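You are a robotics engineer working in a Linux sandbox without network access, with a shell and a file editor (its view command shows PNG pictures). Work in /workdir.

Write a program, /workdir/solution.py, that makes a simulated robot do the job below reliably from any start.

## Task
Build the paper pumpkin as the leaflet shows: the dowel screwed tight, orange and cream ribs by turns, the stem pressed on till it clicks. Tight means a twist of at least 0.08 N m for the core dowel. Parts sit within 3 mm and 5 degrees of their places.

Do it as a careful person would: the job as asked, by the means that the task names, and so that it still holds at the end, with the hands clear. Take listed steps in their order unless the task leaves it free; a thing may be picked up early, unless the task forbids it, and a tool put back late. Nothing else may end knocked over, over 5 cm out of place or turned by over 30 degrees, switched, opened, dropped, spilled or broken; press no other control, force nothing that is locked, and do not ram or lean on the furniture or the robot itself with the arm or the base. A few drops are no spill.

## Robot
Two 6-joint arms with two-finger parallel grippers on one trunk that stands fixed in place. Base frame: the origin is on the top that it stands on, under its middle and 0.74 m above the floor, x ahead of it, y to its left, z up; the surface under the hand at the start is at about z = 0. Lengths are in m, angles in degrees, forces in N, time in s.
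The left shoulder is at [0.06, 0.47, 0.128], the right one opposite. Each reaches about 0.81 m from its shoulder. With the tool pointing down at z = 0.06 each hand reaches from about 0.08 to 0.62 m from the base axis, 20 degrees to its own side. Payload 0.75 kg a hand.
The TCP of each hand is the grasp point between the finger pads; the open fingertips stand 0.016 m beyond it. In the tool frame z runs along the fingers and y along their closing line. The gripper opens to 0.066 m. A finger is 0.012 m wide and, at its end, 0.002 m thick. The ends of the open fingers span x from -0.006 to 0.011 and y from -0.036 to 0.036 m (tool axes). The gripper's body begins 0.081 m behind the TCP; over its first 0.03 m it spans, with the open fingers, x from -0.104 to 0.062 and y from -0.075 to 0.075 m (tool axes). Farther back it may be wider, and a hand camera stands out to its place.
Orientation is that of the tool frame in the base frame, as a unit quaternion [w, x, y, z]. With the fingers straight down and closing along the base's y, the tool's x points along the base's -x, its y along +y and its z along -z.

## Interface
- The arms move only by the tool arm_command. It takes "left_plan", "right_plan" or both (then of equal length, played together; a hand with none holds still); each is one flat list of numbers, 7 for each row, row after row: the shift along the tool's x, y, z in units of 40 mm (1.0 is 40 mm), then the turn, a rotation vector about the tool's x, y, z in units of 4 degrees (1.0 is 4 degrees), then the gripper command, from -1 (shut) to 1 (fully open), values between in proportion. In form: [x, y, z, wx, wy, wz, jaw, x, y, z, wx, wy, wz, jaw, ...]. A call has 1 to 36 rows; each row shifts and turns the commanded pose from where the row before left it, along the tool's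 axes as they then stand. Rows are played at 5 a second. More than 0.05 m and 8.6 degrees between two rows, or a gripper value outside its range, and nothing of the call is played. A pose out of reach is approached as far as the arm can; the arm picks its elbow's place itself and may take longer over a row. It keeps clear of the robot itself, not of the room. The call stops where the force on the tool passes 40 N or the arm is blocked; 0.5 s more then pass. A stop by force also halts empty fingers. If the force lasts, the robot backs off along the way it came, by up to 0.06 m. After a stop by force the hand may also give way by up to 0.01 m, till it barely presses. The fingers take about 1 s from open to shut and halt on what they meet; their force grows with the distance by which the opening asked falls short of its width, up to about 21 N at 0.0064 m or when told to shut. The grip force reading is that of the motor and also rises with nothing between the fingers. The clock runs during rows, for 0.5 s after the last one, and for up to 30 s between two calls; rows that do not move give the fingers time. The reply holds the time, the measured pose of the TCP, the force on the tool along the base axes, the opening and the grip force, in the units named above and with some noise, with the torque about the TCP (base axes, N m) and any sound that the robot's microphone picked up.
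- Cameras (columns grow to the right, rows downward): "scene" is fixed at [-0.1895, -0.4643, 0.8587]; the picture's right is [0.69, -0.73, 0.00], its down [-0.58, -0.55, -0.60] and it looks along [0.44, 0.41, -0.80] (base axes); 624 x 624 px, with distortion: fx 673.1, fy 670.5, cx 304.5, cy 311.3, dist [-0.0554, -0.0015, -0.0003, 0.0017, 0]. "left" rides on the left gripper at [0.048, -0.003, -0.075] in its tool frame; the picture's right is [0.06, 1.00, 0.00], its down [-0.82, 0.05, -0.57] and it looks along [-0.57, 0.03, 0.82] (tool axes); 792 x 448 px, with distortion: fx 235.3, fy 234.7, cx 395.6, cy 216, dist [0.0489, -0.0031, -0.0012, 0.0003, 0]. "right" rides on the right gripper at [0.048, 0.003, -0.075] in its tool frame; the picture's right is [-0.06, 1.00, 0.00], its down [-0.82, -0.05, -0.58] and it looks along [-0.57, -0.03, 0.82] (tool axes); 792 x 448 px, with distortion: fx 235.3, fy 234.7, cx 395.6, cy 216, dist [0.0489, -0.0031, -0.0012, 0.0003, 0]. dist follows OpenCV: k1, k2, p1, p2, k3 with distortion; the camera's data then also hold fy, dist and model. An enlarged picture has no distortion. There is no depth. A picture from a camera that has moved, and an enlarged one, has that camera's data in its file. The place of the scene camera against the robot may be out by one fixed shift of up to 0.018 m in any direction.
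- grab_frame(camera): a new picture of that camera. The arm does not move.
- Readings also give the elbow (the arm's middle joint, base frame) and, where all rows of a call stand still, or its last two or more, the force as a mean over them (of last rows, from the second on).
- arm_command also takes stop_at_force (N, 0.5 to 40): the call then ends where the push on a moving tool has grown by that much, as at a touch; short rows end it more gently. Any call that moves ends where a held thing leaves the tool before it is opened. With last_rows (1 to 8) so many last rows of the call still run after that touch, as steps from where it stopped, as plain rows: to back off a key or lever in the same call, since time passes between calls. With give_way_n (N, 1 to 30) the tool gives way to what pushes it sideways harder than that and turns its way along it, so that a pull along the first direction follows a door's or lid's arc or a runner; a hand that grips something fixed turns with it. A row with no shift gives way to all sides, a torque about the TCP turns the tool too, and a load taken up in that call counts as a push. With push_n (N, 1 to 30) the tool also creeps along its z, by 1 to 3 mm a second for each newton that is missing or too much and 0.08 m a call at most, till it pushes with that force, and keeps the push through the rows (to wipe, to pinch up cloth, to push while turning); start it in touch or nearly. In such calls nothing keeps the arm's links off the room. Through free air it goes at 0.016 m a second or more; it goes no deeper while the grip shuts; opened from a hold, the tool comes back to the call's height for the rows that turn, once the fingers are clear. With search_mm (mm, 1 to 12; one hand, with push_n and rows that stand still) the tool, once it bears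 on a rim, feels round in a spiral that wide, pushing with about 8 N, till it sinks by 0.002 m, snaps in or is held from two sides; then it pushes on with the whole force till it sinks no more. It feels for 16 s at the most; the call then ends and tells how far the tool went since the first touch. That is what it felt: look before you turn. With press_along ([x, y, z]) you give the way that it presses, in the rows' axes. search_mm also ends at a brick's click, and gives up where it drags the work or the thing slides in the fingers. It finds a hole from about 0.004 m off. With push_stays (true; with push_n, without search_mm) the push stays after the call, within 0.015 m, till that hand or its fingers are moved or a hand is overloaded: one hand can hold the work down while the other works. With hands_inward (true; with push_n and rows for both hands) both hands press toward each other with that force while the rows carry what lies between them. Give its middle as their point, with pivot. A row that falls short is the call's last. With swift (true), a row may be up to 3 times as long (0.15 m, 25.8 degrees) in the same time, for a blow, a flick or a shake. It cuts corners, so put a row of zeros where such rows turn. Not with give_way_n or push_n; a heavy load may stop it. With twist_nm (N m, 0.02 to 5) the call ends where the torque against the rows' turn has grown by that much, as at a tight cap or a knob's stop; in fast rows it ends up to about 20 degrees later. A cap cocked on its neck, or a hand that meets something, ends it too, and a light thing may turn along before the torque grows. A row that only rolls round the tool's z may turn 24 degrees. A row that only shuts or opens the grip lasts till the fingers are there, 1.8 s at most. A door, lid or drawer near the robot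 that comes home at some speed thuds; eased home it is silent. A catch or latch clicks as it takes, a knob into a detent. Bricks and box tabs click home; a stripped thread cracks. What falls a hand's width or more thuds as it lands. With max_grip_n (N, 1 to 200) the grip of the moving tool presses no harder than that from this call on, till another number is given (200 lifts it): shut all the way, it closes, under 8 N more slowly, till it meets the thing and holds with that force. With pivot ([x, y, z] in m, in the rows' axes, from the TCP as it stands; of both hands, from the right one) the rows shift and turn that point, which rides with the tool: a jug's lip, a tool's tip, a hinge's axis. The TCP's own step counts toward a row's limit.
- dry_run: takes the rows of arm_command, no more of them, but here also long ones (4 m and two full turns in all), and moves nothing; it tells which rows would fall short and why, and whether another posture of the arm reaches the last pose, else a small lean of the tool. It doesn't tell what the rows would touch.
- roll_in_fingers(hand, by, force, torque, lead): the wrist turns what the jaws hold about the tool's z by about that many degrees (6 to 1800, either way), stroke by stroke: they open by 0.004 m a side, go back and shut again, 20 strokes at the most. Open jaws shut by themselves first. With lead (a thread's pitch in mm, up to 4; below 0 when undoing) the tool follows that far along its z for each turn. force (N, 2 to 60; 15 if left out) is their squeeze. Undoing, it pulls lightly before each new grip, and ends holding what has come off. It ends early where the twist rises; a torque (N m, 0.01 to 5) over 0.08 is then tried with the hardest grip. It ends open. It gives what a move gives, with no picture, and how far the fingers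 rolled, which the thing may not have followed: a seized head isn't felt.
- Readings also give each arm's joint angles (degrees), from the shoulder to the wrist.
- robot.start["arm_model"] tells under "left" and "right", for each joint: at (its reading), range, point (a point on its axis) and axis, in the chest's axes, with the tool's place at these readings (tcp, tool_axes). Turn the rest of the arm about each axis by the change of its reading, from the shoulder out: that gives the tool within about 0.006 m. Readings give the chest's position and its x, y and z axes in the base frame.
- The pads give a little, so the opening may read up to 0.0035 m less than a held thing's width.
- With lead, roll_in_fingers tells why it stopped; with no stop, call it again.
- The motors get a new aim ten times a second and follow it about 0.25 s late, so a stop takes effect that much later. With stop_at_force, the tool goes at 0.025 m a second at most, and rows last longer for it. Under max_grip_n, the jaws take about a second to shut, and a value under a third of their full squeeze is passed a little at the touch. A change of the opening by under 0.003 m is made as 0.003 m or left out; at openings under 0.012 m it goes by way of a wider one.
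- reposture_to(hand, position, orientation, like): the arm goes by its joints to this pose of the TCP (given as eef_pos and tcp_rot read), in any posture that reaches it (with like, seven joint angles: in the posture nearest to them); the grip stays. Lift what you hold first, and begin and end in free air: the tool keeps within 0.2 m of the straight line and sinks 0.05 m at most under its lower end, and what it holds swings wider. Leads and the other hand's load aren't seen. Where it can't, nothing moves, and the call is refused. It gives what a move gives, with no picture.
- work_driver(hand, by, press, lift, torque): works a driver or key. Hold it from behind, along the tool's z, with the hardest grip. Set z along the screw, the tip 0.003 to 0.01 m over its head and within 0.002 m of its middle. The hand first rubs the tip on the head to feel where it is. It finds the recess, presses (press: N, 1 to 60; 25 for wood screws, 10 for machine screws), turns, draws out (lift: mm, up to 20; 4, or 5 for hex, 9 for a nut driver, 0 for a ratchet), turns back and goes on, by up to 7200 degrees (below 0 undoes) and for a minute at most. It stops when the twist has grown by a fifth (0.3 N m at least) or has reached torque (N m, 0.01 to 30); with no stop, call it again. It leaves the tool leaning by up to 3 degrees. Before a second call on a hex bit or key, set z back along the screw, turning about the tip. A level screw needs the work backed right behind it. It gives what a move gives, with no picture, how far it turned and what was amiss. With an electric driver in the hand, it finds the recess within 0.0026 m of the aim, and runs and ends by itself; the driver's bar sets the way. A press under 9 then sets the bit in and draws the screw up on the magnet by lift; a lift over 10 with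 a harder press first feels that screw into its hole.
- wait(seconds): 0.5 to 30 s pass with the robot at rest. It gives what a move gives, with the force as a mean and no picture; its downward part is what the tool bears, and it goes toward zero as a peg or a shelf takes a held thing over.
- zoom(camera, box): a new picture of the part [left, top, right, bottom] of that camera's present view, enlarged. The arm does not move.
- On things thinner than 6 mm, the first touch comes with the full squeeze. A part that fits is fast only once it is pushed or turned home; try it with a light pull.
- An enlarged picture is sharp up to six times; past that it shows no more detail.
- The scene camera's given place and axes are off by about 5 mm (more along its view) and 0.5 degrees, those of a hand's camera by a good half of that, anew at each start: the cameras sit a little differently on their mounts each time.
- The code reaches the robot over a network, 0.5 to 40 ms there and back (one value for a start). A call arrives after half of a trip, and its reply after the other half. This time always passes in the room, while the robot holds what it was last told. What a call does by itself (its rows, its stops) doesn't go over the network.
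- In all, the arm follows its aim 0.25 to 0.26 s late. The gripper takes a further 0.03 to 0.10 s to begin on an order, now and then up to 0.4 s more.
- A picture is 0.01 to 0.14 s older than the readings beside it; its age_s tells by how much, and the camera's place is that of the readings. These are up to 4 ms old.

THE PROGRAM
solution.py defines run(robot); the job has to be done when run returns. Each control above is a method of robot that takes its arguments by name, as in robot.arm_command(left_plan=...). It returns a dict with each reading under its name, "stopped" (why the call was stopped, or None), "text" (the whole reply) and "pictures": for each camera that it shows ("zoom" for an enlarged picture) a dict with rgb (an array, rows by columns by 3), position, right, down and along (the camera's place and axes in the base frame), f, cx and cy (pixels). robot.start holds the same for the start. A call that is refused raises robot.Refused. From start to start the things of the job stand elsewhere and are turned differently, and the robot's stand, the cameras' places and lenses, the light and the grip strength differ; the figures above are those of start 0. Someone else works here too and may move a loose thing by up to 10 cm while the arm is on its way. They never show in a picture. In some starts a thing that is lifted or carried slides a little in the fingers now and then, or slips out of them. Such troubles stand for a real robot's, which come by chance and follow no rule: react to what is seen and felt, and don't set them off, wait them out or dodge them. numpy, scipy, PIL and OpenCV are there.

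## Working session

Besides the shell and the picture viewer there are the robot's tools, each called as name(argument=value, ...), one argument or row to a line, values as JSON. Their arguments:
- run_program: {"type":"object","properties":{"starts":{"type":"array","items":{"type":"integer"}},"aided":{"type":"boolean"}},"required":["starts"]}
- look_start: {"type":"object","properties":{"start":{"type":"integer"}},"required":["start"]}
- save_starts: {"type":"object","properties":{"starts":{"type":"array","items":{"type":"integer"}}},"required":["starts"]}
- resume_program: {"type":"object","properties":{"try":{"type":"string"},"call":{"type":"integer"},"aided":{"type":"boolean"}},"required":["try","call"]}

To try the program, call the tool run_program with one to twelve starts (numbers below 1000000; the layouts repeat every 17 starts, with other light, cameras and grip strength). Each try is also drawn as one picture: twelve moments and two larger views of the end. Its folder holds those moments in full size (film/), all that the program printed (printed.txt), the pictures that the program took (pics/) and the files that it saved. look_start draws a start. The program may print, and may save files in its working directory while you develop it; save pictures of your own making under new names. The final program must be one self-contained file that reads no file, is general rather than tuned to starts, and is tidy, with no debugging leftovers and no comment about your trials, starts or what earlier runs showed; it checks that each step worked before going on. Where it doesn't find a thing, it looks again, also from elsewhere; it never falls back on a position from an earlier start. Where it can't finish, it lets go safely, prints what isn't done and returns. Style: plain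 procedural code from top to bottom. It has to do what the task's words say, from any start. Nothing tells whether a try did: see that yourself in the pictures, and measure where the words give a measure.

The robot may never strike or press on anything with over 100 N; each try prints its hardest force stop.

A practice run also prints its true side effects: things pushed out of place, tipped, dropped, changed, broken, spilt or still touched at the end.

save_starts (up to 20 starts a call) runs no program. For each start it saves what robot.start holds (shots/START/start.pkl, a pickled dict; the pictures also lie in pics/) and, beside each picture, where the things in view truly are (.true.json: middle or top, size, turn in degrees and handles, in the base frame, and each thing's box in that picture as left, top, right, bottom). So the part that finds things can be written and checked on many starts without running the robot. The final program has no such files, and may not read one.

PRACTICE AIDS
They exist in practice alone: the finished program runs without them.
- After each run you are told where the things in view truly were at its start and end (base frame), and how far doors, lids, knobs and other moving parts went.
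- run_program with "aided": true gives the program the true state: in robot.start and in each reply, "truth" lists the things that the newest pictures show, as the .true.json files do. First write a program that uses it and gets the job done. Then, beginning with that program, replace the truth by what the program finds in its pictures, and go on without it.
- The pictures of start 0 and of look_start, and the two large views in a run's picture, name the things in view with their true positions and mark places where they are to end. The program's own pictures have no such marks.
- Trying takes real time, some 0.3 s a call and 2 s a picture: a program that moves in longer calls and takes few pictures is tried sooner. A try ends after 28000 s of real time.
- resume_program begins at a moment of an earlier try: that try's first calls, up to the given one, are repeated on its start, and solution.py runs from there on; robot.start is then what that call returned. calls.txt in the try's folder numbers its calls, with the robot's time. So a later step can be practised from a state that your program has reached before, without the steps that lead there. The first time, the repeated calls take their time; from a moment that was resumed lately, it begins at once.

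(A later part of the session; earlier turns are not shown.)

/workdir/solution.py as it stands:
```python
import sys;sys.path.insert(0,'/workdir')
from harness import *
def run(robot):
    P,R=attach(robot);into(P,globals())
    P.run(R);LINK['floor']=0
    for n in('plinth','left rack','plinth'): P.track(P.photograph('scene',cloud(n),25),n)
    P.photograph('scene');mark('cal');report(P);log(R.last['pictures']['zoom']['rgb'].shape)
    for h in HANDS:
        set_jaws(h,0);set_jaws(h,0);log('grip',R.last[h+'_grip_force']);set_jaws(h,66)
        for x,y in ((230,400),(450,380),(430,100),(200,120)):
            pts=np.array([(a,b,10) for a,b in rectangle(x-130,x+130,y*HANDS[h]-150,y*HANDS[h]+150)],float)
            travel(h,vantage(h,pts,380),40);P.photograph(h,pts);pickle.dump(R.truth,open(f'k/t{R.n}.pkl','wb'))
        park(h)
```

```bash
cd /workdir && ls && wc -l src/*.py harness.py solution.py && cat src/a_base.py src/b_shapes.py
```

```text
__pycache__
an1.py
an10.py
an11.py
an12.py
an13.py
an2.py
an3.py
an4.py
an5.py
an6.py
an7.py
an8.py
an9.py
cam.py
dev.py
ed.py
exp_insert.py
harness.py
kin.py
models.py
mont.py
pics
plot.py
runs
shots
show.py
solution.py
src
src_old1
start0
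t1.py
v
vis.py
  106 src/a_base.py
  106 src/b_shapes.py
  102 src/c_world.py
  228 src/d_vision.py
  245 src/e_motion.py
  122 src/f_job.py
   71 harness.py
   13 solution.py
  993 total
"""Builds the paper pumpkin. Lengths are in mm; angles in degrees unless they are joint angles."""
import cv2
import numpy as np
from scipy.spatial import ConvexHull
from scipy.spatial.transform import Rotation

X, Y, Z = np.eye(3)
SAME = np.eye(4)
HANDS = {'left': 1, 'right': -1}
OTHER = {'left': 'right', 'right': 'left'}
RANDOM = np.random.default_rng(0)
norm = np.linalg.norm
inv = np.linalg.inv


class Trouble(Exception):
    """A step did not work."""


# ---------------------------------------------------------------- poses

def shift(x, y, z):
    pose = np.eye(4)
    pose[:3, 3] = x, y, z
    return pose


def turn(axis, degrees):
    pose = np.eye(4)
    pose[:3, :3] = cv2.Rodrigues(np.radians(degrees) * np.asarray(axis, float))[0]
    return pose


def motion(twists):
    """The pose, or poses, of [shift, rotation vector]."""
    poses = np.tile(SAME, twists.shape[:-1] + (1, 1))
    poses[..., :3, :3] = Rotation.from_rotvec(twists[..., 3:]).as_matrix()
    poses[..., :3, 3] = twists[..., :3]
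    return poses


def twist(pose):
    return np.r_[pose[:3, 3], Rotation.from_matrix(pose[:3, :3]).as_rotvec()]


def adjoint(pose):
    matrix = np.kron(np.eye(2), pose[:3, :3])
    matrix[:3, 3:] = np.cross(pose[:3, 3], pose[:3, :3].T).T
    return matrix


def apply(pose, points):
    return np.asarray(points, float) @ pose[:3, :3].T + pose[:3, 3]


def unit(vector):
    return vector / (norm(vector, axis=-1, keepdims=True) + 1e-12)


def bearing(vector):
    return np.degrees(np.arctan2(vector[1], vector[0]))


def tilt(pose):
    return np.degrees(np.arccos(np.clip(pose[2, 2], -1, 1)))


def wrap(degrees, period=360):
    return (degrees + period / 2) % period - period / 2


def about(point, rotation):
    return shift(*point) @ rotation @ shift(*-np.asarray(point))


# ---------------------------------------------------------------- arm geometry

AXES = (2, 1, 1, 0, 1, 0)
LOWEST = np.radians([-120, -40, 32, -85, 20, -167])
HIGHEST = np.radians([120, 68, 137, 85, 121, 167])
UPPER_ARM, FOREARM, TOOL = np.hypot(60, 300), 300, 199.8


def links(joints):
    """The poses of the six links and of the tool, from the shoulder."""
    steps = (SAME, SAME, shift(60, 0, 300) @ turn(Y, -90), shift(FOREARM, 0, 0), SAME, SAME)
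    poses = [SAME]
    for step, axis, angle in zip(steps, AXES, np.degrees(joints)):
        poses.append(poses[-1] @ step @ turn(SAME[axis, :3], angle))
    return poses[1:] + [poses[-1] @ shift(TOOL, 0, 0) @ turn(Y, 90)]


def joints_for(tool):
    """The joint angles for a tool pose given from the shoulder; out of reach, the arm is straight."""
    wrist = apply(tool, [0, 0, -TOOL])
    bend = np.arccos(np.clip((wrist @ wrist - UPPER_ARM ** 2 - FOREARM ** 2) / (2 * UPPER_ARM * FOREARM), -1, 1))
    crook = np.arctan2(60, 300)
    waist = np.arctan2(wrist[1], wrist[0])
    shoulder = (np.arctan2(norm(wrist[:2]), wrist[2]) - crook
                - np.arctan2(FOREARM * np.sin(bend), UPPER_ARM + FOREARM * np.cos(bend)))
    forearm = turn(Z, np.degrees(waist)) @ turn(Y, np.degrees(shoulder + bend + crook) - 90)
    rest = forearm.T @ tool @ turn(Y, -90)
    return np.array([waist, shoulder, bend + crook, np.arctan2(rest[1, 0], -rest[2, 0]),
                     np.arccos(np.clip(rest[0, 0], -1, 1)), np.arctan2(rest[0, 1], rest[0, 2])])


# ---------------------------------------------------------------- shapes
# A shape is (edges, solids). A row of edges is a piece of an edge: its middle, its run,
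# the normals of its two faces, and whether it is sharp. A solid is the planes of a convex body.

def edge(start, end, normal_a, normal_b, sharp=True):
    count = max(1, round(norm(end - start)))
    middles = start + (np.arange(count)[:, None] + .5) / count * (end - start)
    return np.c_[middles, np.tile([*(end - start) / count, *normal_a, *normal_b, sharp], (count, 1))]


def solid(points):
    return np.unique(ConvexHull(points).equations.round(4), axis=0)


def loft(rings, ends=(True, True)):
    """The body through a stack of outlines, each anticlockwise seen from the next."""
    rings = np.array(rings, float)
    ahead = np.roll(rings, -1, 1)
    sides = unit(np.cross((ahead - rings)[1:] + (ahead - rings)[:-1], rings[1:] - rings[:-1]))
    faces = [np.tile(-Z, (rings.shape[1], 1)), *sides, np.tile(Z, (rings.shape[1], 1))]
    drawn = [ends[0]] + [True] * (len(rings) - 2) + [ends[1]]
    rows = []
    for level, ring in enumerate(rings):
        for i, corner in enumerate(ring):
            below, above = faces[level][i], faces[level + 1][i]
            if drawn[level]:
                rows.append(edge(corner, ahead[level, i], below, above, below @ above < .75))
            if level < len(sides):
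                before = sides[level, i - 1]
                rows.append(edge(corner, rings[level + 1, i], before, above, before @ above < .75))
    return np.vstack(rows), [solid(np.vstack(rings[i:i + 2])) for i in range(len(sides))]


def prism(outline, bottom, top, ends=(True, True)):
    return loft([[(x, y, z) for x, y in outline] for z in (bottom, top)], ends)


def circle(radius, count=32):
    angles = np.arange(count) * 2 * np.pi / count
    return radius * np.c_[np.cos(angles), np.sin(angles)]


def rectangle(x0, x1, y0, y1):
    return [(x0, y0), (x1, y0), (x1, y1), (x0, y1)]


def box(x0, x1, y0, y1, z0, z1):
    return prism(rectangle(x0, x1, y0, y1), z0, z1)


def lathe(profile, ends=(True, True)):
    return loft([[(x, y, z) for x, y in circle(radius, 24)] for radius, z in profile], ends)


def mouth(outline, z, normal=Z):
    """The rim of a hole in a level face."""
    corners = np.array([(x, y, z) for x, y in outline], float)
    return np.vstack([edge(a, b, normal, normal) for a, b in zip(corners, np.roll(corners, -1, 0))]), []


def moved(pose, shape):
    edges = shape[0].copy()
    edges[:, :12] = (edges[:, :12].reshape(-1, 3) @ pose[:3, :3].T).reshape(-1, 12)
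    edges[:, :3] += pose[:3, 3]
    return edges, [planes @ inv(pose) for planes in shape[1]]


def join(*shapes):
    return np.vstack([edges for edges, _ in shapes]), [planes for _, solids in shapes for planes in solids]


PLINTH_TOP, RACK_TOP, STUD, TAB, SHOULDER, DOWEL, RING = 20, 18, 12, 13, 100.5, 132, 8
RIB_BODY = [(61.9, 0), (68.8, 1.9), (74.2, 6.2), (79.1, 11.2), (83, 16.8), (85.6, 21.2), (88.7, 29.1),
            (90.8, 37.1), (91.7, 45.3), (91.7, 51.7), (90.9, 58.1), (89.1, 66), (86.1, 73.4), (83.1, 79.1),
            (79.4, 84.3), (73.8, 90.1), (68.7, 94.1), (63, 97.3), (56.9, 99.5), (51, 100.7), (44, 101),
            (37.1, 100.3), (30.2, 98.7), (24.2, 96.3), (13.2, 88.2), (13.2, 0)]
RIB_TAB = [(23, 0), (23, -TAB), (52, -TAB), (52, 0)]
SLOT_MOUTH = mouth([(22.3, -1.85), (52.6, -1.85), (52.6, 1.85), (33, 1.85), (22.3, 0)], PLINTH_TOP)
BLADE = [(66.5, .7), (50.5, 10.7), (43.3, 19.1), (32.9, 16.1), (21.6, 20.1), (15.2, 9.9), (6.8, 7.4)]
BLADE = [(x, -y) for x, y in BLADE[::-1]] + BLADE
STEM = [(10, 0), (10, 11), (8.5, 24), (9.2, 33.7)]
SHAPES = {
    'plinth': join(prism(circle(62, 60), 0, PLINTH_TOP), lathe([(2.9, PLINTH_TOP), (2.9, PLINTH_TOP + STUD)]),
                   *[moved(turn(Z, 36 * i), SLOT_MOUTH) for i in range(10)]),
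    'rack': box(-110, 110, -110, 110, 0, RACK_TOP),
    'rib': moved(turn(X, 90), (prism(RIB_BODY + RIB_TAB, -1.5, 1.5)[0],
                               prism(RIB_BODY, -1.5, 1.5)[1] + prism(RIB_TAB, -1.5, 1.5)[1])),
    'dowel': join(lathe([(9, 0), (9, SHOULDER)]), lathe([(4, SHOULDER), (4, DOWEL - 3), (2.2, DOWEL)], (False, True))),
    'crown': (join(prism(circle(23.5 + 1.5 * np.cos(np.arange(60)[:, None] * np.pi / 3), 60), 0, RING),
                   mouth(circle(4.35), RING), mouth(circle(4.35), 0, -Z))[0], prism(circle(22.5, 20), 0, RING)[1]),
    'leaf': join(lathe([(10, 0), (10, RING)]), prism(BLADE, 5, 7), mouth(circle(4.3), RING), mouth(circle(4.3), 0, -Z)),
    'stem': join(lathe(STEM), mouth(circle(4.5), 0, -Z)),
    'leaflet': moved(turn(Y, 12), box(0, 150, -300, 200, -20, 350)),
    'pole': join(prism(circle(25, 8), 0, 700), prism(circle(58, 8), 0, 70)),
}
FINGER = join(loft([[(x, y, z) for x, y in outline] for outline, z in (
                  (rectangle(-23, 22, 4.7, 19), -39.5), (rectangle(-1, 10.5, 0, 2), 16))]),
              loft([[(x, y, z) for x, y in outline] for outline, z in (
                  (rectangle(-28, 25, 6, 28), -81), (rectangle(-30, 31, 6, 23), -55),
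                  (rectangle(-27, 29, 5, 21), -47), (rectangle(-23, 22, 4.7, 19), -39.5))]))
PALM = join(box(-27, 27, -75, 75, -112, -81), box(-30, 30, -26, 26, -225, -112), box(-110, -27, -24, 24, -142, -95))
TIP = np.array([4.7, 0, 16])
LENS = box(34, 64, -11, 11, -96, -68)
FOREARM_SHAPE = box(-20, FOREARM + 20, -40, 40, -28, 28)
```

```bash
cd /workdir && cat src/c_world.py src/d_vision.py
```

```text
# ---------------------------------------------------------------- what is known
# Each thing has a pose on its parent (None is the table). The arms' own errors (foot, joint
# zeros, camera mount) are kept in the same way, and one Kalman filter covers them all.

RIBS = {'left': [f'orange rib {i}' for i in range(1, 6)], 'right': [f'cream rib {i}' for i in range(1, 6)]}
LEAVES = ['leaf 1', 'leaf 2']
THINGS = ['plinth', 'left rack', 'right rack', 'dowel', *RIBS['left'], *RIBS['right'], 'crown', *LEAVES,
          'stem', 'leaflet', 'pole']
KIND = {name: next(word for word in name.split() if word in SHAPES) for name in THINGS}
BLOCKS = [hand + part for hand in HANDS for part in (' foot', ' zeros', '', ' camera')] + THINGS + ['scene camera']
SPAN = {name: slice(6 * i, 6 * i + 6) for i, name in enumerate(BLOCKS)}
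COVARIANCE = np.zeros((6 * len(BLOCKS), 6 * len(BLOCKS)))
POSE, PARENT, ZEROS = {}, {}, {}
ARM = {hand: {} for hand in HANDS}
LINK = {}


def loosen(name, doubt):
    """Adds to the doubt about a pose: mm along and degrees about its own three axes."""
    COVARIANCE[SPAN[name], SPAN[name]] += np.diag(np.r_[doubt[:3], np.radians(doubt[3:])] ** 2)


def assume(name, parent, pose, doubt):
    PARENT[name], POSE[name] = parent, pose
    COVARIANCE[SPAN[name]] = COVARIANCE[:, SPAN[name]] = 0
    loosen(name, doubt)


def forget(name):
    POSE.pop(name, None)
    PARENT.pop(name, None)


def children(parent):
    return [name for name in THINGS if name in POSE and PARENT[name] == parent]


def family(name):
    return [name] + [member for child in children(name) for member in family(child)]


def where(name, arms=ARM):
    if name is None:
        return SAME
    if name in HANDS:
        return POSE[name + ' foot'] @ links(arms[name]['joints'] + ZEROS[name])[-1] @ POSE[name]
    return where(PARENT[name], arms) @ POSE[name]


def sway(name, arms=ARM):
    """How a pose in the room follows each number of the filter."""
    if name is None:
        return np.zeros((6, len(COVARIANCE)))
    matrix = sway(PARENT[name], arms)
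    matrix[:, SPAN[name]] = adjoint(where(name, arms))
    if name in HANDS:
        poses = links(arms[name]['joints'] + ZEROS[name])
        matrix[:, SPAN[name + ' zeros']] = np.transpose(
            [adjoint(POSE[name + ' foot'] @ pose)[:, 3 + axis] for pose, axis in zip(poses, AXES)])
    return matrix


def relation(name, observer, arms=ARM):
    """The pose of one thing from another, and how it follows the filter, in the first one's axes."""
    pose = where(name, arms)
    return inv(where(observer, arms)) @ pose, adjoint(inv(pose)) @ (sway(name, arms) - sway(observer, arms))


def hand_parts(tool, width):
    return [(tool @ shift(0, width / 2, 0), FINGER),
            (tool @ np.diag([1, -1, 1, 1]) @ shift(0, width / 2, 0), FINGER), (tool, PALM), (tool, LENS)]


def arm_parts(hand, arms=ARM):
    forearm = POSE[hand + ' foot'] @ links(arms[hand]['joints'] + ZEROS[hand])[2]
    return hand_parts(where(hand, arms), arms[hand]['width']) + [(forearm, FOREARM_SHAPE)]


def thing_parts(names, arms=ARM):
    return [(where(name, arms), SHAPES[KIND[name]]) for name in names if name in POSE]


def solids_of(parts, grow=0):
    return [planes @ inv(pose) - [0, 0, 0, grow] for pose, (_, solids) in parts for planes in solids]


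def points_of(parts, spacing=4):
    return np.vstack([apply(pose, edges[edges[:, 12] > 0, :3][::spacing]) for pose, (edges, _) in parts])


def distance(points, solids):
    """About the least distance from the points to the solids; below 0 inside."""
    middle = (points.min(0) + points.max(0)) / 2
    half = points.max(0) - middle
    bounds = [(planes[:, :3] @ middle + planes[:, 3] - abs(planes[:, :3]) @ half).max() for planes in solids]
    least = 60
    for i in np.argsort(bounds):
        if bounds[i] < least:
            least = min(least, (solids[i][:, :3] @ points.T + solids[i][:, 3:]).max(0).min())
    return least


# ---------------------------------------------------------------- seeing

def pixels(picture, points):
    """Where points, given in the camera's axes, lie in the picture."""
    return points[..., :2] / np.maximum(points[..., 2:], 1) * picture['f'] + [picture['cx'], picture['cy']]


def sample(image, spots):
    """The image at the given spots; zero outside it."""
    spots = np.float32(spots)
    values = cv2.remap(image, spots.reshape(len(spots), -1, 2), None, cv2.INTER_LINEAR)
    return values.reshape(spots.shape[:-1] + image.shape[2:])


def lens_pose(lens):
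    pose = shift(*1000 * np.array(lens['position']))
    pose[:3, :3] = Rotation.from_matrix(np.transpose([lens['right'], lens['down'], lens['along']])).as_matrix()
    return pose


def photograph(eye, points=None, margin=12):
    """A picture of a hand's or the scene's camera, enlarged so that it just holds the given points of the room."""
    lens = LINK['robot'].start['pictures'][eye]
    size = np.array(lens['rgb'].shape[1::-1])
    low, high = np.zeros(2), size
    if points is not None:
        spots = pixels(lens, apply(inv(where(eye + ' camera')), points))
        spread = np.clip((spots - size / 2) / lens['f'], -2, 2)
        spots += spread * lens['f'] * lens['dist'][0] * (spread ** 2).sum(1, keepdims=True)
        low, high = np.clip(spots.min(0) - margin, 0, size), np.clip(spots.max(0) + margin, 0, size)
    half = size / 2 * max(((high - low) / size).max(), 1 / 6)
    middle = np.clip((low + high) / 2, half, size - half)
    reply = LINK['robot'].zoom(camera=eye, box=[int(value) for value in (*middle - half, *middle + half)])
    return develop(dict(reply['pictures']['zoom'], eye=eye, arms={side: dict(ARM[side]) for side in HANDS}))


def develop(picture):
    """Adds the picture's slopes of brightness and colour, and what the fingers leave free of it."""
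    smooth = cv2.GaussianBlur(np.float32(picture['rgb']), (0, 0), .8)
    tones = cv2.transform(smooth, np.float32([[.33, .33, .33], [1, -1, 0], [.5, .5, -1]]))
    light = cv2.GaussianBlur(tones[..., 0], (0, 0), 5)[..., None] + 40
    picture['slopes'] = [cv2.Scharr(tones, -1, *way, scale=1 / 32) / light for way in ((1, 0), (0, 1))]
    picture['camera'] = camera = picture['eye'] + ' camera'
    picture['free'] = free = np.zeros(light.shape[:2], np.float32)
    free[3:-3, 3:-3] = 1
    if picture['eye'] in HANDS:
        for pose, (edges, _) in hand_parts(inv(POSE[camera]), picture['arms'][picture['eye']]['width'])[:2]:
            for part in (edges[:, 2] > -40, edges[:, 2] < -39):
                cv2.fillConvexPoly(free, cv2.convexHull(np.int32(pixels(picture, apply(pose, edges[part, :3])))), 0)
        doubt = np.sqrt(COVARIANCE[SPAN[camera], SPAN[camera]][:2, :2].trace())
        picture['free'] = cv2.erode(free, np.ones((int(picture['f'] * (.6 + doubt) / 45) + 3,) * 2))
    return picture


def grain(picture, blur):
    """The picture's edges as vectors at twice their angle, so that light and dark may swap."""
    if blur not in picture:
        across, down = picture['slopes']
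        field = np.dstack([(across ** 2 - down ** 2).sum(2), 2 * (across * down).sum(2)])
        strength = norm(field, axis=2) + 1e-9
        field *= (np.clip((np.sqrt(strength) - .006) / .04, 0, 1) * picture['free'] / strength)[..., None]
        for width in BLURS:
            picture[width] = cv2.GaussianBlur(field, (0, 0), width) * np.float32(np.hypot(1, width / 1.5))
    return picture[blur]


def hidden(eye, points, solids):
    """Which points lie behind one of the solids."""
    result = np.zeros(len(points), bool)
    for planes in solids:
        near, far = planes[:, :3] @ eye + planes[:, 3], points @ planes[:, :3].T + planes[:, 3]
        maybe = np.flatnonzero(~((near > 0) & (far > 0)).any(1))
        if len(maybe):
            far = far[maybe]
            crossing = near / (near - far + 1e-12)
            result[maybe] |= np.where(near > 0, crossing, 0).max(1) < np.where(far > 0, crossing, 1).min(1)
    return result


def edges_of(name):
    """A thing's edges; a rack is seen together with what stands in its slots."""
    standing = [child for child in children(name) if KIND[name] == 'rack' and KIND[child] in ('rib', 'dowel')]
    return join(SHAPES[KIND[name]], *[moved(POSE[child], SHAPES[KIND[child]]) for child in standing])[0]


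def facing(edges, eye):
    """Which edges show from the eye, or from each of the eyes, if nothing is in the way."""
    first, second = (eye @ edges[:, k:k + 3].T > (edges[:, :3] * edges[:, k:k + 3]).sum(1) for k in (6, 9))
    return (first != second) | (first & (edges[:, 12] > 0))


def outline_in(picture, name, most=400):
    """The edges of a thing that should show in the picture, evenly spaced."""
    arms = picture['arms']
    camera, pose = where(picture['camera'], arms), where(name, arms)
    edges = edges_of(name)
    edges = edges[facing(edges, (inv(pose) @ camera)[:3, 3])]
    spots, ends = (pixels(picture, apply(inv(camera) @ pose, edges[:, :3] + k * edges[:, 3:6])) for k in (0, 1))
    lengths = np.cumsum(norm(ends - spots, axis=1) * (sample(picture['free'], spots) > .9))
    edges = edges[np.diff(lengths // max(3, lengths[-1] / most), prepend=0) > 0]
    solids = solids_of(thing_parts(THINGS[:-2], arms), -.2)
    solids += solids_of([part for hand in HANDS if hand != picture['eye'] for part in arm_parts(hand, arms)], 1)
    return edges[~hidden(camera[:3, 3], apply(pose, edges[:, :3]), solids)]


def edge_geometry(picture, view, edges):
    """Each edge's spot and normal in the picture, and how far a twist of the thing moves it along that."""
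    points = apply(view, edges[:, :3])
    spots = pixels(picture, points)
    normals = unit(pixels(picture, points + .1 * edges[:, 3:6] @ view[:3, :3].T) - spots)[:, ::-1] * [1, -1]
    depth = np.maximum(points[:, 2:], 1)
    pull = (np.c_[normals, -(normals * points[:, :2] / depth).sum(1)] * picture['f'] / depth) @ view[:3, :3]
    return spots, normals, np.c_[pull, np.cross(edges[:, :3], pull)]


def edges_near(picture, spots, normals, reach):
    """The offsets and strengths (0 to 1) of the four best edges across each spot."""
    steps = np.arange(-reach - 1, reach + 2)
    line = spots[:, None, None] + normals[:, None, None] * steps[:, None, None]
    line = line + (normals[:, ::-1] * [1, -1])[:, None, None] * np.array([[-1.5], [0], [1.5]])
    right, down = (sample(slope, line).mean(2) for slope in picture['slopes'])
    cos, sin = normals.T[:, :, None, None]
    across, along = norm(right * cos + down * sin, axis=2), norm(down * cos - right * sin, axis=2)
    before, here, after = across[:, :-2], across[:, 1:-1], across[:, 2:]
    strengths = np.where((here > before) & (here >= after), here - 1.5 * along[:, 1:-1], 0)
    offsets = steps[1:-1] + np.clip(.5 * (before - after) / np.minimum(before - 2 * here + after, -1e-9), -1, 1)
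    best = np.argsort(-strengths, 1)[:, :4]
    return np.take_along_axis(offsets, best, 1), np.clip((np.take_along_axis(strengths, best, 1) - .004) / .03, 0, 1)


BLURS = (6, 3, 1.5)


def likeness(picture, views, edges, blur):
    """How well the picture shows these edges, for each of many poses from the camera."""
    turns, shifts = np.float32(views[:, :3, :3]).transpose(0, 2, 1), np.float32(views[:, None, :3, 3])
    points, runs = np.float32(edges[:, :3]) @ turns + shifts, np.float32(edges[:, 3:6]) @ turns
    spots = pixels(picture, points)
    right, down = (runs[..., k] * points[..., 2] - runs[..., 2] * points[..., k] for k in (0, 1))
    field = sample(grain(picture, blur), spots)
    match = (field[..., 0] * (down ** 2 - right ** 2) - field[..., 1] * 2 * right * down) / (right ** 2 + down ** 2 + 1e-9)
    return (np.clip(match, 0, 1) + .2 * (1 - sample(picture['free'], spots))).mean(1)


def search(picture, name, edges, view, ways, sizes):
    """The likeliest pose from the camera among those that the doubt allows."""
    edges = edges[::len(edges) // 120 + 1]

    def merit(draws, blur):
        return np.concatenate([likeness(picture, view @ motion(part @ ways.T), edges, blur) - .003 * (part ** 2).sum(1)
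                               for part in np.array_split(draws, len(draws) // 1000 + 1)])

    draws = RANDOM.normal(0, 1.2, (int(np.clip(150 * np.maximum(sizes / 3, 1).prod(), 300, 80000)), 6))
    draws[0] = 0
    best = draws[np.argsort(-merit(draws, BLURS[0]))[:10 + len(draws) // 600]]
    for blur in np.repeat(BLURS, 3):
        draws = best[:, None] + RANDOM.normal(size=(len(best), 20, 6)) * np.minimum(.5, .5 * blur / sizes)
        draws[:, 0] = best
        merits = merit(draws.reshape(-1, 6), blur).reshape(len(best), -1)
        best = draws[np.arange(len(best)), merits.argmax(1)]
    return view @ motion(ways @ best[merits.max(1).argmax()])


def doubt_in(picture, name, edges):
    """The independent ways in which a thing may be off in the picture, and their sizes in pixels."""
    view, follows = relation(name, picture['camera'], picture['arms'])
    root = np.linalg.cholesky(follows @ COVARIANCE @ follows.T + 1e-10 * np.eye(6))
    _, sizes, ways = np.linalg.svd(edge_geometry(picture, view, edges)[2] @ root, full_matrices=False)
    return root @ ways.T, sizes / np.sqrt(len(edges)) + 1e-6


def correct(before, change):
    """Sets every pose to what it was, moved by the filter's change."""
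    poses, zeros = before
    for name, step in zip(BLOCKS, motion(change.reshape(-1, 6))):
        if name in poses:
            POSE[name] = poses[name] @ step
    for hand in HANDS:
        ZEROS[hand] = zeros[hand] + change[SPAN[hand + ' zeros']]


def track(picture, name, needed=.45):
    """Fits a thing to the picture. Gives the share of its edges that were found, or None if it is out of view.

    What is known changes only if that share is at least the needed one."""
    edges = outline_in(picture, name)
    if len(edges) < 20:
        return None
    camera, arms = picture['camera'], picture['arms']
    before, change = (dict(POSE), dict(ZEROS)), np.zeros(len(COVARIANCE))
    view, follows = relation(name, camera, arms)

    def step(weight, pull):
        gain = COVARIANCE @ follows.T @ inv(np.eye(6) + weight @ follows @ COVARIANCE @ follows.T)
        change[:] = gain @ (pull + weight @ follows @ change)
        correct(before, change)
        return gain @ weight @ follows, *relation(name, camera, arms)

    ways, sizes = doubt_in(picture, name, edges)
    if sizes[0] > 1.5:
        found = search(picture, name, edges, view, ways, sizes)
        rows = edge_geometry(picture, found, edges)[2]
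        for _ in range(4):
            _, view, follows = step(rows.T @ rows / 30, rows.T @ rows / 30 @ twist(inv(view) @ found))
    for reach in (7, 4, 3):
        edges = outline_in(picture, name)
        if len(edges) < 20:
            correct(before, 0 * change)
            return None
        spots, normals, rows = edge_geometry(picture, view, edges)
        noise = np.hypot(.5, .12 * norm(rows[:, :3], axis=1))
        offsets, strengths = edges_near(picture, spots, normals, reach)
        for width in (.8, .55, .4):
            gone = ((pixels(picture, apply(view, edges[:, :3])) - spots) * normals).sum(1)
            misses = offsets - gone[:, None]
            trust = strengths / (1 + (misses / (width * reach)) ** 2) ** 2
            chosen = np.arange(len(edges)), trust.argmax(1)
            weights = trust[chosen] / noise ** 2 / (1 + trust[chosen].sum() / 60)
            learnt, view, follows = step(rows.T * weights @ rows, rows.T @ (weights * misses[chosen]))
    share = np.mean((abs(misses[chosen]) < 2 * noise) & (strengths[chosen] > .1))
    if share >= needed:
        COVARIANCE[:] -= learnt @ COVARIANCE
        COVARIANCE[:] = (COVARIANCE + COVARIANCE.T) / 2
    else:
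        correct(before, 0 * change)
    return share
```

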